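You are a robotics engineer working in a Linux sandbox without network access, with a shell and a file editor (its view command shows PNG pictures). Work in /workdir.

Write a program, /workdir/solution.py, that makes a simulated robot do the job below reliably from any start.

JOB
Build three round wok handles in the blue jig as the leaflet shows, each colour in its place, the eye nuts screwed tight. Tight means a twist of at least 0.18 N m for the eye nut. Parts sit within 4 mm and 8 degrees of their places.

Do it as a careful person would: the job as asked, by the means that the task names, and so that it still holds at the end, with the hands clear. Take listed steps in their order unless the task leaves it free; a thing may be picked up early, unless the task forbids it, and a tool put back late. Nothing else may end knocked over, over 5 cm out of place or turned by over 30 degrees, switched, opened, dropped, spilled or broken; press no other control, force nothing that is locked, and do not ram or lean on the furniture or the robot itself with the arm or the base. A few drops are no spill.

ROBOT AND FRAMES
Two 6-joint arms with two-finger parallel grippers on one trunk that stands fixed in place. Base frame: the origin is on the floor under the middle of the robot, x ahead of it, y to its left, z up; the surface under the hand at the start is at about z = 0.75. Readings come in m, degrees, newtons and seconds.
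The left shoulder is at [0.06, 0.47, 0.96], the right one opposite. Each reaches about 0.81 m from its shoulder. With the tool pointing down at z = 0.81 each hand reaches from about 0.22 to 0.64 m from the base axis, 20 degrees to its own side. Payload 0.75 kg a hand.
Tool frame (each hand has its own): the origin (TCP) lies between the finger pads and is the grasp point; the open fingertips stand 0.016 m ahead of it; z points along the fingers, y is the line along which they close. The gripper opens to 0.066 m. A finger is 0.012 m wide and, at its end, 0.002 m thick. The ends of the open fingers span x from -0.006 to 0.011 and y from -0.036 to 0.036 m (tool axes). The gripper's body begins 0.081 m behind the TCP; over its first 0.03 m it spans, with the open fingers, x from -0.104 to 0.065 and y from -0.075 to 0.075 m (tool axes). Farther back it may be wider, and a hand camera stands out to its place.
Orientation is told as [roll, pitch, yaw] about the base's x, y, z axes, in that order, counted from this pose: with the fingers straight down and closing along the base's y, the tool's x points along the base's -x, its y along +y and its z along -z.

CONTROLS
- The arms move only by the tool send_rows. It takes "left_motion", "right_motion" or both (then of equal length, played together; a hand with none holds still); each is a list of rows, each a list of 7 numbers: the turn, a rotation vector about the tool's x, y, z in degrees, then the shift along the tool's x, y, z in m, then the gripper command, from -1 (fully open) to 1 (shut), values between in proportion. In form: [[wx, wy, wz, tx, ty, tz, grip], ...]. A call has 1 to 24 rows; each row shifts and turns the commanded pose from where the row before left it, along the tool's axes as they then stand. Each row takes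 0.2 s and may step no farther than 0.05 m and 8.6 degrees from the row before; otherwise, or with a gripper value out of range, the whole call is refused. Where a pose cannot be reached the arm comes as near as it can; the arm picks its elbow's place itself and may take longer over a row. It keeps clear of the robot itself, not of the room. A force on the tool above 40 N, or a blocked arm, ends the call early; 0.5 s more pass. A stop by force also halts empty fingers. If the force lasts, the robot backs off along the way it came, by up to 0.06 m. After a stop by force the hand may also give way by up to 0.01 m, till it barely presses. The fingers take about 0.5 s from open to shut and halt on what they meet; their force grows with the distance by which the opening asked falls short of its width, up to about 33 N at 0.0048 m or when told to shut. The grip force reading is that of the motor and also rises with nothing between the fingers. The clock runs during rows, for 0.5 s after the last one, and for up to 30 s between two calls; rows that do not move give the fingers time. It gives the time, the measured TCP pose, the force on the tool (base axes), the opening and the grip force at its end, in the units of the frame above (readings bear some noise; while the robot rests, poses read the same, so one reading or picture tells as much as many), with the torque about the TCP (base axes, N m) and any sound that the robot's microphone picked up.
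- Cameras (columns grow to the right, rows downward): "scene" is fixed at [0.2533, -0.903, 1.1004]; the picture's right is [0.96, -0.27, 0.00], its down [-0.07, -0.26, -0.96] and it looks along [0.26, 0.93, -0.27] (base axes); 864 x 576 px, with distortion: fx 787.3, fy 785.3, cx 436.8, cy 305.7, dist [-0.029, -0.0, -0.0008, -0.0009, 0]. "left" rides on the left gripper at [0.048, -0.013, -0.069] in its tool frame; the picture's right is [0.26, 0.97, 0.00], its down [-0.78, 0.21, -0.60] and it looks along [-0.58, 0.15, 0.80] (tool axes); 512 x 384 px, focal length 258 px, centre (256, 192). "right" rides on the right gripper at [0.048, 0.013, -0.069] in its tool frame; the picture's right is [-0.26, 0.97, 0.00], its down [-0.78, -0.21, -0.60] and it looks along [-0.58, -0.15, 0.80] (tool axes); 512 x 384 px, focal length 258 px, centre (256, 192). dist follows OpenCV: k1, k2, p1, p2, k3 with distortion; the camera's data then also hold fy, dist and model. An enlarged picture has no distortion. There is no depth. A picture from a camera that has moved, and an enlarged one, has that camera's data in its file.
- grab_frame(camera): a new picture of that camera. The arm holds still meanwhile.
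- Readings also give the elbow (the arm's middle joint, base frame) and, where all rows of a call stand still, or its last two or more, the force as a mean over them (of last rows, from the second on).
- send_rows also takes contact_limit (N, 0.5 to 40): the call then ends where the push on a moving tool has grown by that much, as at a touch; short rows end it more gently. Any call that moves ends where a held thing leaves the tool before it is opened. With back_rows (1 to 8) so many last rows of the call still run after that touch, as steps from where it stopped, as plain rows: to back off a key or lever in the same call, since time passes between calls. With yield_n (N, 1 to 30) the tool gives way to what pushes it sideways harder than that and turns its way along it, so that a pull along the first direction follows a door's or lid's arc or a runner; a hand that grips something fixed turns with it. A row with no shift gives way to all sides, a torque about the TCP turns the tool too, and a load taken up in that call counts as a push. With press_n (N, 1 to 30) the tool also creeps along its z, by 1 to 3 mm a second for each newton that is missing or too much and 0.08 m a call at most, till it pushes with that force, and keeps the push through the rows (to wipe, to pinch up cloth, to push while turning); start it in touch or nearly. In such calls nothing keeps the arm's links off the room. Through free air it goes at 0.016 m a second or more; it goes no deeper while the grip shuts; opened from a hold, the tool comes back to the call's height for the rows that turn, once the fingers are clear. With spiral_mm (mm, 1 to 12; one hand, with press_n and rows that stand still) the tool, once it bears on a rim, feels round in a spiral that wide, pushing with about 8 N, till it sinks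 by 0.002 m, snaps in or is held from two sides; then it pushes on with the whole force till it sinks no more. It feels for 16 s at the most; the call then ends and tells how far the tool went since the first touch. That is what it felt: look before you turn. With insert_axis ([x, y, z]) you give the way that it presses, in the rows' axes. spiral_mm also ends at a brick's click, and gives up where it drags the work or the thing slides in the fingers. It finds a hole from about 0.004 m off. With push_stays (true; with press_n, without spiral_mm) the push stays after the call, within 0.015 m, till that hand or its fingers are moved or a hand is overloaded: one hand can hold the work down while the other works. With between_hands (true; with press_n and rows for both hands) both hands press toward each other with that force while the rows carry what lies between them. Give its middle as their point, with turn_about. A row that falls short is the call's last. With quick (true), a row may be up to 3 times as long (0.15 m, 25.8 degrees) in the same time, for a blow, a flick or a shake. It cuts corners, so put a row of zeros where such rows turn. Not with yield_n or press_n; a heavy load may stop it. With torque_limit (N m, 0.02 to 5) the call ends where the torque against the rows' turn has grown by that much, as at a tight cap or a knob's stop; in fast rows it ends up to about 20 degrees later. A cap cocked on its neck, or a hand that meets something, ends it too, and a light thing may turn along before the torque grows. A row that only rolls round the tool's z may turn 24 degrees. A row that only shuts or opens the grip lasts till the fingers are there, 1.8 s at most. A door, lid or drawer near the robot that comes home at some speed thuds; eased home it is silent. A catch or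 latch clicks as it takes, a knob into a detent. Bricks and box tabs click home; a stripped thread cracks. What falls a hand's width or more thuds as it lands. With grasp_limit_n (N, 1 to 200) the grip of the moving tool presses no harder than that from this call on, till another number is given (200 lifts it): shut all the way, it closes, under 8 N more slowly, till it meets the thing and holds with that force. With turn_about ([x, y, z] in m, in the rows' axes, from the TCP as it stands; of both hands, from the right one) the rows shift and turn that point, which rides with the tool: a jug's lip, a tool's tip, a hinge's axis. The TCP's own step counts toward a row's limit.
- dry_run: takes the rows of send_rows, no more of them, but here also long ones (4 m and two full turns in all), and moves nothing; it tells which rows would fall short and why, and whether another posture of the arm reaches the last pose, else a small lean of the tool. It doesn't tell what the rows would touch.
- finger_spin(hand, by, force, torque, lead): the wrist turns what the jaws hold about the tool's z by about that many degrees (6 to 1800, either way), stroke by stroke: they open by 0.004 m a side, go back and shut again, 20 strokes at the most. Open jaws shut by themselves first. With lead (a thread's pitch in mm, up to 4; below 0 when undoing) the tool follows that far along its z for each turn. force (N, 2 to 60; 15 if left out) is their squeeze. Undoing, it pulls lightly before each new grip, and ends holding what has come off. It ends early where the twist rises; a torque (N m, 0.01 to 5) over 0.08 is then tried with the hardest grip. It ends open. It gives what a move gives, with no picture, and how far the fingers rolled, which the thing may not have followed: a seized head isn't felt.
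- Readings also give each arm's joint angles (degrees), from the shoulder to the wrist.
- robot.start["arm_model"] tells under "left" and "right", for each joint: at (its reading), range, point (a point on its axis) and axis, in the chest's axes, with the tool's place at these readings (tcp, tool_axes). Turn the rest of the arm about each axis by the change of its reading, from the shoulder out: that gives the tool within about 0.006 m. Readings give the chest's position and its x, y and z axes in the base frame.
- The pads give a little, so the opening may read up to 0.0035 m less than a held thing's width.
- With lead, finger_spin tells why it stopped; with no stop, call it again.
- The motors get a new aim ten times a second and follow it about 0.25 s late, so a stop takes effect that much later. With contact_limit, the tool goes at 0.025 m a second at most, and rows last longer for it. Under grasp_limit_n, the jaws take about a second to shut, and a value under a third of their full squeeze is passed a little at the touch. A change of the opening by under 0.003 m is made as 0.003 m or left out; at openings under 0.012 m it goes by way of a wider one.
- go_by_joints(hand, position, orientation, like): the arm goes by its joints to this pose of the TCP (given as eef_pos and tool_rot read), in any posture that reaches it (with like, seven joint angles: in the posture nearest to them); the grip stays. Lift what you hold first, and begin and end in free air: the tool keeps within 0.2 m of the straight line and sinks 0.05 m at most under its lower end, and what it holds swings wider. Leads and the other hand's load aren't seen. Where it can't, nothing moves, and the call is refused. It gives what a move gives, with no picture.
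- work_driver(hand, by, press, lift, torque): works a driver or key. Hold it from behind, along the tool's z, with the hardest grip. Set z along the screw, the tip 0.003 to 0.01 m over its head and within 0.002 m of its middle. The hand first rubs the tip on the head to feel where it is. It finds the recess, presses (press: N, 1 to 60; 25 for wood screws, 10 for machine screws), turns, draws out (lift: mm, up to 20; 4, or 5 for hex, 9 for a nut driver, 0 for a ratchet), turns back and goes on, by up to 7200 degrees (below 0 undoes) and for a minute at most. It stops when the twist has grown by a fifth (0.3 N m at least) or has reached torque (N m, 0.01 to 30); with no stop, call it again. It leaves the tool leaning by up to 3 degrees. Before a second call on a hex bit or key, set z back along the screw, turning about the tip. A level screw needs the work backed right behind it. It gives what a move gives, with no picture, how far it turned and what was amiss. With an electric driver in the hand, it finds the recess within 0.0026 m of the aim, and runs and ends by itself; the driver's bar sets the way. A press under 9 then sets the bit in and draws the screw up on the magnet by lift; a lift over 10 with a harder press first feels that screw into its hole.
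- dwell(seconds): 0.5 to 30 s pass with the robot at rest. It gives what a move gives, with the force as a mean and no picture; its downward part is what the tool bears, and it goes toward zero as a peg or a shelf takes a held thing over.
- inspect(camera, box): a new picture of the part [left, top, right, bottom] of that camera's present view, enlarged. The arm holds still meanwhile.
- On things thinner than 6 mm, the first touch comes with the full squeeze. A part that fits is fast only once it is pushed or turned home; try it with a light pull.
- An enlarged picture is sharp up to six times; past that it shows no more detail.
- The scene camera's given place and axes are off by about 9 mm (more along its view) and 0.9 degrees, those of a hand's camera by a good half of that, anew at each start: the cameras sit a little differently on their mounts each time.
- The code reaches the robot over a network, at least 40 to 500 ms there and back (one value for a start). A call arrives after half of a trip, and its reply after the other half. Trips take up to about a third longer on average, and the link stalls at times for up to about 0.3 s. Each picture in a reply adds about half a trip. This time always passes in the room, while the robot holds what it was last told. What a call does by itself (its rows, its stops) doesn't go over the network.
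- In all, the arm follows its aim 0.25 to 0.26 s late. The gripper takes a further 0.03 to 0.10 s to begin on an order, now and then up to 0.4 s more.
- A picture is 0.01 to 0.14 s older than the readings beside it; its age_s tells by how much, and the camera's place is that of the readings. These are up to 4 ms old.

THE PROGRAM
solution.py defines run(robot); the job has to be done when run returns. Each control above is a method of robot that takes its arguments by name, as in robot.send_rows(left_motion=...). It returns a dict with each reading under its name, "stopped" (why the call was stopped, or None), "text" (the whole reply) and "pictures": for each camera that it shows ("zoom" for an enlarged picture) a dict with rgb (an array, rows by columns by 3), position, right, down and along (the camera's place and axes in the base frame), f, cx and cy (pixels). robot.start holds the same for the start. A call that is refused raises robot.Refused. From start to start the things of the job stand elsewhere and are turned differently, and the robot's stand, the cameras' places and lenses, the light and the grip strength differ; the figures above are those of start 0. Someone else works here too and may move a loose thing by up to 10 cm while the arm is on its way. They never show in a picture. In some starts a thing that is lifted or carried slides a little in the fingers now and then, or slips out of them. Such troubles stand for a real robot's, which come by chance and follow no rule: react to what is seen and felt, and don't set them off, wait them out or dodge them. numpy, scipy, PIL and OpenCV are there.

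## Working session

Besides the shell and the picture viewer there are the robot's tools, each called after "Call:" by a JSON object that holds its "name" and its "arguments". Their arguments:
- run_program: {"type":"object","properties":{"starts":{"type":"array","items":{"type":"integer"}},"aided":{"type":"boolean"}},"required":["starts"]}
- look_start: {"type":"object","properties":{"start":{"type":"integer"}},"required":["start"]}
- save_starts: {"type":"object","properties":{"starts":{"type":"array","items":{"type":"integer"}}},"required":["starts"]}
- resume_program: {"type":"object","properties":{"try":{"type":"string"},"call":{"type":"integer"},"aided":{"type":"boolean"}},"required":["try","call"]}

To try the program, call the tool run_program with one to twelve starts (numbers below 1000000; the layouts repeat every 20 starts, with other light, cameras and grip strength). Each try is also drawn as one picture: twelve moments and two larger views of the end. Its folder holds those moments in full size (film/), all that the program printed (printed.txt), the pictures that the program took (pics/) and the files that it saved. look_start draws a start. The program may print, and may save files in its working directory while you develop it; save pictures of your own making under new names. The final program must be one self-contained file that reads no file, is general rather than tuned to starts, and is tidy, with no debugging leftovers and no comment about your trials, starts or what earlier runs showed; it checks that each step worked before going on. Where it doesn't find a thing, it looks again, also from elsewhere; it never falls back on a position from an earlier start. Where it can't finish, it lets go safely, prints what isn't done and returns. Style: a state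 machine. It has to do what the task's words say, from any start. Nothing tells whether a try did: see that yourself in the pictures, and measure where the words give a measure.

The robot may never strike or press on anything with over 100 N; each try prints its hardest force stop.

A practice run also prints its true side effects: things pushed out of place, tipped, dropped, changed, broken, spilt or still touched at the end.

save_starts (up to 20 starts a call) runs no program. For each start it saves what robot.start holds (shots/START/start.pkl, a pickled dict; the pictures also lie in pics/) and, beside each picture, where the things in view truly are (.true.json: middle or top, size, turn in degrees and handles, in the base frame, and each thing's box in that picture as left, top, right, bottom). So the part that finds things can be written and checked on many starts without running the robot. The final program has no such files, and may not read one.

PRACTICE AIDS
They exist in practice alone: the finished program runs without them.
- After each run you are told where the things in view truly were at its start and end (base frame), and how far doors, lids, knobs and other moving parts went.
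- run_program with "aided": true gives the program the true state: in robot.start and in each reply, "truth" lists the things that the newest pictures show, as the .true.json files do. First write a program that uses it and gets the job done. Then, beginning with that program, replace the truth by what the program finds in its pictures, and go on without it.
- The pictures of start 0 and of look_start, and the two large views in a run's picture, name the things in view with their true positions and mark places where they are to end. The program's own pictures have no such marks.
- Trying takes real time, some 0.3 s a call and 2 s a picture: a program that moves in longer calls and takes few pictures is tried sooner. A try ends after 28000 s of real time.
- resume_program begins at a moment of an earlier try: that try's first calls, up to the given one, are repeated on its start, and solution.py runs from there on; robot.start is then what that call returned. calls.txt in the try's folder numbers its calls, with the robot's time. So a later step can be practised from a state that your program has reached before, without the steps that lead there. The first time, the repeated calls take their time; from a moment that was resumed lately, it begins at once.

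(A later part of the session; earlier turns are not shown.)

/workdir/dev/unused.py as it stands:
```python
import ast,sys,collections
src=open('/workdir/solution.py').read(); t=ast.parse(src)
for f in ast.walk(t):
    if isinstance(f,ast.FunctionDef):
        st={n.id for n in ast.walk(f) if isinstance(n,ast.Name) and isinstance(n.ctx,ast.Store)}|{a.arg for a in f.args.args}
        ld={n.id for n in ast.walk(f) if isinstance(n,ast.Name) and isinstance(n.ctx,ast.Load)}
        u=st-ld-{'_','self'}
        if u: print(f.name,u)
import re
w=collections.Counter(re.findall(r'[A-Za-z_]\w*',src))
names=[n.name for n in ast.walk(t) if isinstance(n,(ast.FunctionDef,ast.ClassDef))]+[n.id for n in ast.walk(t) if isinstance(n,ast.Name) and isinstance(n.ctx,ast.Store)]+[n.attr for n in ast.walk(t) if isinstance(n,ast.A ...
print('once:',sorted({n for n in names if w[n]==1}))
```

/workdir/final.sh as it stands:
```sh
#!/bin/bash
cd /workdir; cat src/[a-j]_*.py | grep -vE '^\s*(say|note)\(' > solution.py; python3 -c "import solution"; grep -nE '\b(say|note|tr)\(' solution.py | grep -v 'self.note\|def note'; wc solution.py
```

```bash
cd /workdir && ./final.sh && awk 'length>140' solution.py | wc -l && python3 dev/unused.py; diff final_v2.py.txt solution.py; cat src/i_job.py | grep -vE '^\s*(say|note)\(' | head -290
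```

```text
 1940 12389 98149 solution.py
0
edges {'eye', 'spacing'}
edges {'eye'}
edges {'eye'}
edges {'spacing', 'eye'}
lying_room {'grip'}
once: ['__str__', 'run']
1185c1185
<         """The middles of the table's tiles that are within reach of a point and of an arm, and not under the jig."""
---
>         """The middles of the bare table's tiles that are within reach of a point and of an arm."""
1187a1188
>         next_door = level_distance(tiles[:, None] + (0, TILE / 2, 0), self.jig[:3, 3] + NEXT_WORKPLACE).min(1) < 11 * MM
1189c1190
<         return tiles[reachable & ~under_jig & (level_distance(tiles, middle) < reach)]
---
>         return tiles[reachable & ~under_jig & ~next_door & (level_distance(tiles, middle) < reach)]
# ---------------------------------------------------------------- the job

class Builder(Bench):
    """A state machine: each state is a method that does one step, checks it and returns the next state."""
    TIGHT, SLOT, ROUND_RING = 0.42, 5 * MM, 50 * MM
    PITCH, THREAD, SHORT_STROKE, STALL = 1 * MM, 6.25 * 360 * DEG, 60 * DEG, 25 * DEG
    MOST_TROUBLES, MOST_SEARCHES, MOST_STROKES = 16, 4, 40

    def __init__(self, robot):
        super().__init__(robot)
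        self.order, self.tight, self.eyes = [0, 1, 2], set(), []
        self.troubles, self.searches, self.misses, self.looks, self.strokes, self.turned = 0, 0, 0, 0, 0, 0
        self.bias, self.begun, self.resisted, self.twisted = np.zeros(3), False, False, False

    def step(self, state):
        try:
            return state()
        except (Trouble, self.robot.Refused, np.linalg.LinAlgError) as trouble:
            print("Trouble:", trouble)
            self.troubles += 1
            if state == self.clear_hands:
                return self.report
            return self.recover if self.troubles < self.MOST_TROUBLES + 2 * (self.in_hand is not None) else self.clear_hands

    def work(self):
        state = self.study_fingers
        while state is not None:
            state = self.step(state)

    # ---- getting to know the bench

    def study_fingers(self):
        for arm in self.arms:
            self.park(arm)
        for arm in self.arms:
            side = np.sign(arm.shoulder[1])
            for x, y in ((0.45, 0.27), (0.38, 0.2), (0.5, 0.35)):
                self.travel(arm, frame((x, side * y, 1.02), hand_axes(-side * 30 * DEG, -10 * DEG)))
                views = []
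                for width in (0.024, arm.OPENING):
                    arm.set_jaws(width)
                    views += [arm.look(), arm.look(apply(arm.pose, (3 * MM, 0, 8 * MM)), 2)]
                if find_mount(arm, views):
                    break
            else:
                raise Trouble("the %s camera does not make out the fingers" % arm.side)
        return self.survey

    def survey(self):
        self.views = []
        self.look_around()
        jig = find_jig(self.views)
        if jig is None:
            raise Trouble("the jig is not in sight")
        for arm in self.arms[::-1]:
            self.park(self.other(arm))
            for swing, lean in ((0, 0), (50, 15), (80, 0), (50, -20), (0, -22), (-50, -20), (-80, 0), (-50, 15), (0, 25)):
                self.glance(arm, apply(jig, UP * JIG.height), swing * DEG, lean * DEG, 0.25)
        self.jig = calibrate(self.arms, self.views, jig)
        if self.jig is None:
            raise Trouble("the jig cannot be measured")
        self.fixtures = np.vstack([apply(self.jig, JIG.skin()), self.jig[:3, 3] + NEXT_WORKPLACE])
        return self.take_stock

    def take_stock(self):
        find_parts(self.views, self.parts, self.tiles(self.jig[:3, 3], np.inf), fallen_too=self.begun)
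        if self.missing():
            print("Not in sight:", ", ".join(map(str, self.missing())))
            return self.search_everywhere
        if not self.begun:
            rods = np.array([part.foot for part in self.parts if part.kind is RODS])
            self.fixtures = np.vstack([self.fixtures] + [circle(0.025, foot + UP * 0.016, 8 * MM)[0] for foot in rods])
            self.order.sort(key=lambda place: -level_distance(self.entry(RODS, place), rods.mean(0)))
        self.begun, self.searches = True, 0
        return self.plan

    def plan(self):
        self.move, self.strokes, self.turned, self.resisted, self.twisted = NO_MOVE, 0, 0, False, False
        kind = next((kind for kind in LEAFLET if not all(self.seated(kind, place) for place in self.order)), None)
        if kind is None or self.troubles >= self.MOST_TROUBLES:
            return self.clear_hands
        if self.missing():
            return self.search_everywhere
        for part in self.parts:
            if is_fallen(part.pose):
                return self.begin(self.righting_move(part), part)
        if all(part.place is None for part in self.parts) and (move := self.early_move()).cost < np.inf:
            return self.begin(move, move.part)
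        places = [place for place in self.order if not self.seated(kind, place)]
        for place in places:
            later = self.order[self.order.index(place) + 1:] if kind is RODS else []
            spare = [pocket for pocket in later if pocket in places]
            parts = [part for part in self.parts
                     if part.kind is kind and part.colour == kind.colours[place] and part.place in [None] + later]
            move = cheapest(self.next_move(part, place, spare) for part in parts)
            if move.cost < np.inf:
                break
        return self.begin(move, parts[0])

    def begin(self, move, part):
        self.move = move if move.cost < np.inf else self.clearing_move(part)
        if self.move.cost == np.inf:
            self.lose_track(part, "is out of both hands' reach")
        return self.approach

    def lose_track(self, part, reason):
        self.move = NO_MOVE._replace(part=part)
        raise Trouble("the %s %s" % (part, reason))

    # ---- taking a part

    def approach(self):
        _, arm, part, grip, _, _ = self.move
        self.park(self.other(arm))
        self.travel(arm, backed_off(part.pose @ grip.pose, STAND_OFF))
        arm.set_jaws(grip.opening)
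        view = arm.look() if part.kind is RODS else arm.look(part.middle, 2)
        if part.place is not None:
            view.leave_out(apply(self.seat(RODS, part.place), corners(9 * MM, 9 * MM, 0)))
        step, support = resting(view, part.kind.shape, part.pose, 16 * MM, by_size=part.kind.shape not in (ROD, NUT))
        if support < 0.8 * part.kind.plain:
            raise Trouble("the %s is not where it was" % part)
        part.pose = shifted_on_table(part.kind.shape, part.pose, step)
        as_planned = np.hypot(*step[:2]) < 14 * MM and arm.stretch(part.pose @ grip.pose) < arm.FULL_STRETCH + 3 * MM
        return self.grasp if as_planned else self.plan

    def grasp(self):
        """Shuts the jaws on the part, a little higher each time they meet something wider than its girth, and lifts it."""
        _, arm, part, grip, _, _ = self.move
        tool = part.pose @ grip.pose
        arm.go(backed_off(tool, 16 * MM), pace=0.02)
        arm.settle(backed_off(tool, 10 * MM), 1.5 * MM, 4 * MM)
        for rise in (0, 2 * MM, 4 * MM):
            arm.set_jaws(grip.opening)
            arm.settle(moved(tool, UP * rise), 1.5 * MM, 1.2 * MM)
            arm.shut()
            if arm.width < grip.girth + 3 * MM:
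                break
        self.in_hand, part.place = inverse(arm.pose) @ part.pose, None
        self.in_hand[1, 3] = 0
        self.check_hold()
        arm.go(moved(arm.pose, UP * self.LIFT), pace=0.02)
        self.look_in_hand()
        return self.carry

    def look_in_hand(self):
        """Makes sure of the held part and of how it sits in the fingers, and returns the picture."""
        self.check_hold()
        _, arm, part, grip, _, _ = self.move
        view = arm.look(apply(part.pose, UP * 4 * MM), 2)
        pose, support = in_fingers(view, part.kind.shape, self.in_hand)
        if support > 0.3:
            self.in_hand = pose
            self.check_hold()
        planned, now = inverse(grip.pose), self.in_hand
        if np.linalg.norm((now - planned)[:3, 3]) > 8 * MM + part.kind.shape.height / 4 or now[:3, 2] @ planned[:3, 2] < np.cos(12 * DEG):
            raise Trouble("the %s has slid in the fingers" % part)
        return view

    def holding(self, pose):
        """The tool's pose that gives the held part this pose."""
        return pose @ inverse(self.in_hand)

    def carry(self):
        _, arm, part, _, target, place = self.move
        foot = target[:3, 3] if place is None else self.entry(part.kind, place)
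        self.travel(arm, self.holding(frame(foot + UP * (self.HOVER + 10 * MM), target[:3, :3])))
        arm.settle(frame(foot + UP * self.HOVER, target[:3, :3]), 3 * MM, 4 * MM, self.in_hand)
        self.misses = 0
        return self.set_down if place is None else self.post_watcher

    def set_down(self):
        _, arm, part, grip, target, _ = self.move
        self.look_in_hand()
        arm.settle(self.holding(moved(target, UP * 8 * MM)), 3 * MM, 4 * MM)
        arm.sink(self.holding(target)[2, 3] - 2 * MM, 4 * MM)
        self.check_hold()
        part.pose = moved(target, (part.foot - target[:3, 3]) * (1, 1, 0))
        self.let_go(grip.opening)
        return self.search_nearby if part.kind is GUARDS and abs(target[2, 2]) < 0.9 else self.plan

    def let_go(self, opening):
        arm = self.move.arm
        arm.set_jaws(opening)
        self.in_hand = None
        arm.go(backed_off(arm.pose, STAND_OFF), pace=0.02)

    # ---- fitting a part

    def post_watcher(self):
        _, arm, part, _, target, place = self.move
        if self.misses > 7:
            raise Trouble("the %s does not go on" % part)
        entry, hand = self.entry(part.kind, place), Hand(arm, arm.OPENING)
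        if self.misses and part.foot[2] < (height := entry[2] + self.HOVER + self.misses // 2 * 2 * MM) - 2 * MM:
            arm.dip(part.foot[2] - height)
            self.check_hold()
        lowered = moved(arm.pose, UP * (target[2, 3] - part.foot[2]))
        sweep = [hand.skin(pose) for pose in (between(arm.pose, lowered, 0.5), lowered, backed_off(lowered, STAND_OFF))]
        posts = self.posts(self.other(arm), entry, (15 if part.kind is RODS else 28) * DEG, sweep)
        if len(posts) < 1 + (part.kind is RODS):
            raise Trouble("there is no place to watch the %s from" % part)
        if part.kind is RODS or self.misses // 2 % 2 and len(posts) > 1:
            pairs = combinations(posts, 2)
        else:
            pairs = product([Post(0, arm, arm.pose)], posts)
        self.eyes = self.crossed_posts(pairs, entry, self.misses // (2 if part.kind is RODS else 4))
        self.looks = 0
        return self.align

    def measure(self):
        """The held part's pose, as two crossed views show it against its entry. None if that is unclear."""
        _, arm, part, _, _, place = self.move
        shape, entry = part.kind.shape, self.entry(part.kind, place)
        if part.kind is RODS:
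            mark, spins = (MOUTH, frame(entry, self.jig[:3, :3])), (0, 7, -7, 16, -16, 27, -27, 39, -39)
        else:
            mark, spins = (CROWN if part.kind is NUTS else TIP, frame(entry)), (0,)
        own_view = self.look_in_hand()
        guess, sideways, readings, supports = arm.pose @ self.in_hand, [], [], []
        self.eyes.reverse()
        for post in self.eyes:
            view = own_view if post.arm is arm else self.watch(post, entry + UP * 12 * MM)
            held, held_support = spun_sighting(view, shape, guess, 2 * MM if post.arm is arm else 7 * MM, spins)
            view.leave_out(apply(held, shape.skin))
            found, mark_support = sighting(view, *mark, 6 * MM, 1 * DEG, 1 * DEG)
            sideways.append(unit(np.cross(UP, entry - view.camera[:3, 3]))[:2])
            readings.append([sideways[-1] @ (held - found)[:2, 3], sideways[-1] @ (held - found)[:2, 2],
                             wrapped(yaw_of(held) - yaw_of(guess) - yaw_of(found) + yaw_of(mark[1]), np.pi / 2)])
            supports += [held_support, mark_support]
        (shift, tilt, _), spins = np.linalg.solve(sideways, readings).T, np.array(readings)[:, 2]
        spin = (spins[0] + wrapped(spins[1] - spins[0], np.pi / 2) / 2) * (part.kind is RODS)
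        if min(supports) < 0.25:
            return None
        self.in_hand = self.in_hand @ upright((0, 0, 0), spin)
        return frame((*entry[:2] + shift, guess[2, 3]), turn((-tilt[1], tilt[0], 0)) @ turn(UP * (yaw_of(guess) + spin)))

    def align(self):
        """Measures the held part and brings it to where a dip of the shoulder lands it on its entry."""
        _, arm, part, _, _, place = self.move
        seen = self.measure()
        self.looks += 1
        if seen is None or self.looks > 5:
            self.misses += 2
            return self.post_watcher
        entry, load = self.entry(part.kind, place), inverse(arm.pose) @ seen
        self.bias = (arm.pose @ self.in_hand - seen)[:3, 3]
        yaw = yaw_of(seen) - wrapped(yaw_of(seen) - yaw_of(self.jig), np.pi / 2) * (part.kind is RODS)
        if not arm.can_take(upright(entry + UP * self.HOVER, yaw) @ inverse(load), 6 * DEG):
            raise Trouble("the hand cannot line the %s up" % part)
        for attempt in range(12):
            now = arm.pose @ load
            gap = now[2, 3] - entry[2]
            landing = (arm.chain(arm.dipped(gap) + arm.offsets) @ load)[:3, 3]
            askew = np.linalg.norm(difference(now, upright(entry, yaw))[3:])
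            if level_distance(landing, entry) < part.kind.leeway * (1 + attempt / 20) and askew < 2.2 * DEG and 2 * MM < gap < 22 * MM:
                return self.insert if alike(seen, now, 8 * MM, 4 * DEG) else self.align
            slant = (arm.chain(arm.dipped(self.HOVER) + arm.offsets) @ load - now)[:3, 3]
            arm.go(upright(entry - slant, yaw) @ inverse(load))
            self.check_hold()
        return self.align

    def insert(self):
        _, arm, part, grip, target, place = self.move
        entry = self.entry(part.kind, place)
        entered = arm.sink(self.holding(frame(entry, part.pose[:3, :3]))[2, 3] - 9 * MM)
        self.check_hold()
        if part.kind is NUTS:
            watcher = next(post for post in self.eyes[::-1] if post.arm is not arm)
            entered = 1.5 * MM < self.nut_depth(self.watch(watcher, entry), part.pose) < 6 * MM
        if not entered:
            self.misses += 1
            return self.post_watcher
        if part.kind is NUTS:
            return self.start_thread
        depth = descent(arm, Hand(arm, grip.opening), arm.pose, self.obstacles(part), part.foot[2] - target[2, 3] - 2 * MM, 2 * MM)
        if depth:
            arm.go(moved(arm.pose, -UP * depth), pace=0.008)
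        part.pose, part.place = upright(target[:3, 3], yaw_of(self.jig)), place
        self.let_go(grip.opening)
        return self.verify

    def views_of_seat(self):
        """Pictures of the move's place by the other hand, from one side after another."""
        watcher, point = self.other(self.move.arm), self.move.part.middle
        if level_distance(watcher.pose[:3, 3], point) < 0.3 and self.move.part.kind is not NUTS:
            yield self.watch(Post(0, watcher, watcher.pose), point)
        for post in self.posts(watcher, point, 28 * DEG)[:3]:
            yield self.watch(post, point)
```

```bash
cd /workdir && cat src/i_job.py | grep -vE '^\s*(say|note)\(' | tail -n +291
```

```text
    def verify(self):
        """Looks whether the part has come down on its seat."""
        part = self.move.part
        for view in self.views_of_seat():
            pose, support = sighting(view, part.kind.shape, part.pose, 6 * MM, 1 * DEG)
            if support > 0.42 and abs(pose - part.pose)[2, 3] < 3.5 * MM:
                print("The %s is at place %d." % (part, part.place + 1))
                return self.plan
        self.lose_track(part, "is not on its seat")

    # ---- screwing a nut down

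    def nut_depth(self, view, guess):
        """How far a view from the side shows the nut to be down over the rod's tip; zero if it is not on it."""
        entry = self.entry(NUTS, self.move.place)
        nut, nut_support = spun_sighting(view, NUT, guess, 7 * MM, [0, 12, -12] + list(range(30, 160, 20)))
        view.leave_out(apply(nut, NUT.skin))
        crown, crown_support = sighting(view, CROWN, frame(entry), 6 * MM, 1 * DEG)
        sight = unit(entry - view.camera[:3, 3])
        sideways = unit(np.cross(UP, sight))
        aside, depth = np.array([sideways, np.cross(sight, sideways) / np.hypot(*sight[:2])]) @ (crown - nut)[:3, 3]
        return depth * (abs(aside) < 2 * MM and min(nut_support, crown_support) > 0.3)

    def start_thread(self):
        _, arm, part, _, _, place = self.move
        self.park(self.other(arm))
        arm.relax()
        part.place, self.in_hand = place, None
        return self.screw

    def nut_foot(self):
        """Where the strokes so far should have brought the nut's foot."""
        return self.entry(NUTS, self.move.place) - UP * min(3.5 * MM + self.PITCH * self.turned / (2 * np.pi), 9 * MM)

    def round_ring(self, axes=None):
        """The tool's pose that has the top of the nut's ring between the pads: with these axes, or at the start of a stroke."""
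        axes = (self.move.target @ self.move.grip.pose)[:3, :3] if axes is None else axes
        return frame(self.nut_foot() + self.bias + UP * (NUT.eye_height + NUT.ring - 1.5 * MM), axes)

    def find_ring(self):
        """Looks at the nut between the open jaws, and tells by how much its ring is turned from where it was thought to be."""
        _, arm, part, _, _, _ = self.move
        self.strokes += 1
        if self.strokes > self.MOST_STROKES:
            raise Trouble("the %s does not get tight" % part)
        arm.settle(self.round_ring(), 2 * MM, 2.5 * MM)
        guess = upright(self.nut_foot() + self.bias, part.yaw)
        view = arm.look(apply(guess, UP * 15 * MM), 2)
        pose, support = spun_sighting(view, NUT, guess, 5 * MM, range(0, 180, 15))
        if support < 0.3:
            raise Trouble("the %s is not between the fingers" % part)
        part.pose = upright(self.nut_foot(), yaw_of(pose))
        return abs(wrapped(part.yaw - yaw_of(guess), np.pi))

    def line_up(self):
        arm = self.move.arm
        if abs(phase := roll_into_plane(arm.pose, self.move.part.yaw)) > 15 * DEG:
            arm.roll(phase)
        return self.screw

    def screw(self):
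        """Drives the nut on by one stroke. The fingers barely hold its ring, so that a leaning hand does not drag it.

        A stroke goes to the end of a half turn. After one that met resistance, a short one tries whether the nut is down."""
        _, arm, part, _, _, _ = self.move
        arm.set_jaws(self.SLOT)
        start, trying = arm.rolled(self.round_ring()), self.resisted
        stopped = arm.roll(self.SHORT_STROKE if trying else np.pi - start, torque_limit=0.12)
        end, driven_to, twist = arm.rolled(self.round_ring()), jaw_heading(arm.pose) + 5 * DEG, arm.twist()
        self.turned += end - start
        arm.set_jaws(self.ROUND_RING)
        arm.roll(-end)
        if self.find_ring() < self.STALL and trying:
            return self.face_ring
        overdue = self.turned > self.THREAD and not trying
        self.resisted = bool(stopped) or twist > 0.22 or abs(wrapped(part.yaw - driven_to, np.pi)) > self.STALL or overdue
        return self.line_up

    def face_ring(self):
        """Leans the hand as nearly in the ring's plane as it can, where a hard grip is true, and takes the ring."""
        _, arm, part, _, _, _ = self.move
        hand, obstacles, options = Hand(arm, self.ROUND_RING), self.obstacles(part), [(np.inf, arm.pose)]
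        most = np.arccos(-self.round_ring()[2, 2]) + 9 * DEG
        for swing, lean in product(np.arange(-60, 61, 10) * DEG, np.arange(4 * DEG, most, 4 * DEG)):
            pose = self.round_ring(hand_axes(arm.bearing(part.foot) + swing, lean))
            pose = pose @ upright((0, 0, 0), wrapped(roll_into_plane(pose, part.yaw), np.pi))
            askew = abs((pose @ upright((0, 0, 0), 10 * DEG))[2, 1])
            options.append((0.3 * strain(arm, hand, [pose], obstacles) + (askew / (6 * DEG)) ** 2 + lean, pose))
        goal = min(options, key=lambda option: option[0])[1]
        arm.go(goal, pace=0.02)
        arm.settle(goal, 1.5 * MM, 2 * MM)
        arm.shut()
        return self.tighten

    def tighten(self):
        """Turns the nut on in small steps till the twist is there. It counts only while the grip is still true to the ring."""
        _, arm, part, _, target, _ = self.move
        for step in range(10):
            arm.roll(4 * DEG)
            if arm.twist() > self.TIGHT:
                break
        self.twisted = step < 4
        if self.twisted:
            part.pose = upright(target[:3, 3], jaw_heading(arm.pose))
            return self.leave_nut
        arm.set_jaws(self.ROUND_RING)
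        arm.go(self.round_ring(), pace=0.02)
        return self.face_ring if self.find_ring() < self.STALL else self.line_up

    def leave_nut(self):
        self.let_go(self.ROUND_RING)
        self.move.arm.unwind()
        return self.verify_nut

    def verify_nut(self):
        """Looks from the side whether the nut is on its rod, and whether it is all the way down."""
        _, _, part, _, _, place = self.move
        deepest = 0
        for view in self.views_of_seat():
            deepest = max(deepest, self.nut_depth(view, part.pose))
            if self.twisted and deepest > 7.5 * MM:
                print("The %s at place %d is tight." % (part, place + 1))
                self.tight.add(place)
                return self.plan
            if not self.twisted and deepest > 1.5 * MM:
                break
        if deepest < 1.5 * MM:
            self.lose_track(part, "is not on its rod")
        return self.return_to_nut if self.strokes < self.MOST_STROKES else self.plan

    def return_to_nut(self):
        arm, self.resisted, self.twisted = self.move.arm, False, False
        self.park(self.other(arm))
        self.travel(arm, backed_off(self.round_ring(), STAND_OFF))
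        arm.go(self.round_ring(), pace=0.02)
        self.find_ring()
        return self.line_up

    # ---- troubles and the end

    def recover(self):
        """Chooses the way on after a trouble."""
        _, arm, part, _, target, place = self.move
        if self.jig is None:
            return self.study_fingers
        if part is None:
            return self.search_everywhere
        if arm is None:
            return self.search_nearby
        if self.in_hand is not None:
            return self.put_aside
        if place is not None and part.place is None and level_distance(part.foot, target[:3, 3]) < 0.025:
            part.pose, part.place = upright(target[:3, 3], yaw_of(self.jig)), place
        if part.place is not None and part.kind is NUTS:
            return self.leave_nut
        arm.set_jaws(arm.width + 12 * MM)
        self.park(arm)
        return self.search_nearby if part.place is None else self.verify

    def put_aside(self):
        """Chooses where to stand the held part as it now sits in the fingers, so that it can be taken anew."""
        _, arm, part, grip, _, _ = self.move
        self.park(self.other(arm))
        grip = grip._replace(pose=inverse(self.in_hand))
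        move = self.put_down(arm, part, grip, self.standing_room)
        if move.cost == np.inf:
            move = self.put_down(arm, part, grip, self.lying_room)
        if move.cost == np.inf:
            raise Trouble("there is no way to put the %s down" % part)
        self.move = move
        return self.carry

    def search_nearby(self):
        part, spot = self.move.part, np.r_[self.move.part.middle[:2], TABLE]
        part.pose, part.place, self.move, self.views = None, None, NO_MOVE, []
        for arm in (self.other(self.nearest(spot)), self.nearest(spot)):
            self.park(self.other(arm))
            for swing, ahead in ((-35, 0.05), (0, -0.06), (35, 0.05)):
                self.glance(arm, spot + heading(arm.bearing(spot)) * ahead, swing * DEG, -10 * DEG, 0.3)
        find_parts(self.views, self.parts, self.tiles(spot, 0.15), fallen_too=True)
        return self.plan

    def search_everywhere(self):
        """Looks over the whole bench; from the second time on, all loose parts are told apart anew."""
        self.searches, self.move, self.views = self.searches + 1, NO_MOVE, []
        if self.searches > self.MOST_SEARCHES:
            return self.clear_hands
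        self.look_around()
        for part in self.parts:
            if self.searches > 1 and part.place is None:
                part.pose = None
        return self.take_stock

    def clear_hands(self):
        """Lowers a part that is still held till it rests on something, opens the jaws and takes both hands away."""
        _, arm, part, _, _, _ = self.move
        if self.in_hand is not None:
            arm.sink(arm.pose[2, 3] + TABLE - apply(arm.pose @ self.in_hand, part.kind.shape.skin)[:, 2].min(), 4 * MM)
        if arm is not None:
            self.let_go(arm.width + 12 * MM)
        for arm in self.arms:
            self.park(arm)
        return self.report

    def report(self):
        undone = ["%s at place %d" % (kind.name, place + 1) for kind in LEAFLET for place in range(3)
                  if not self.seated(kind, place) or kind is NUTS and place not in self.tight]
        print("Not done: %s." % ", ".join(undone) if undone else "The three handles are built.")
        return None


def run(robot):
    Builder(robot).work()
```

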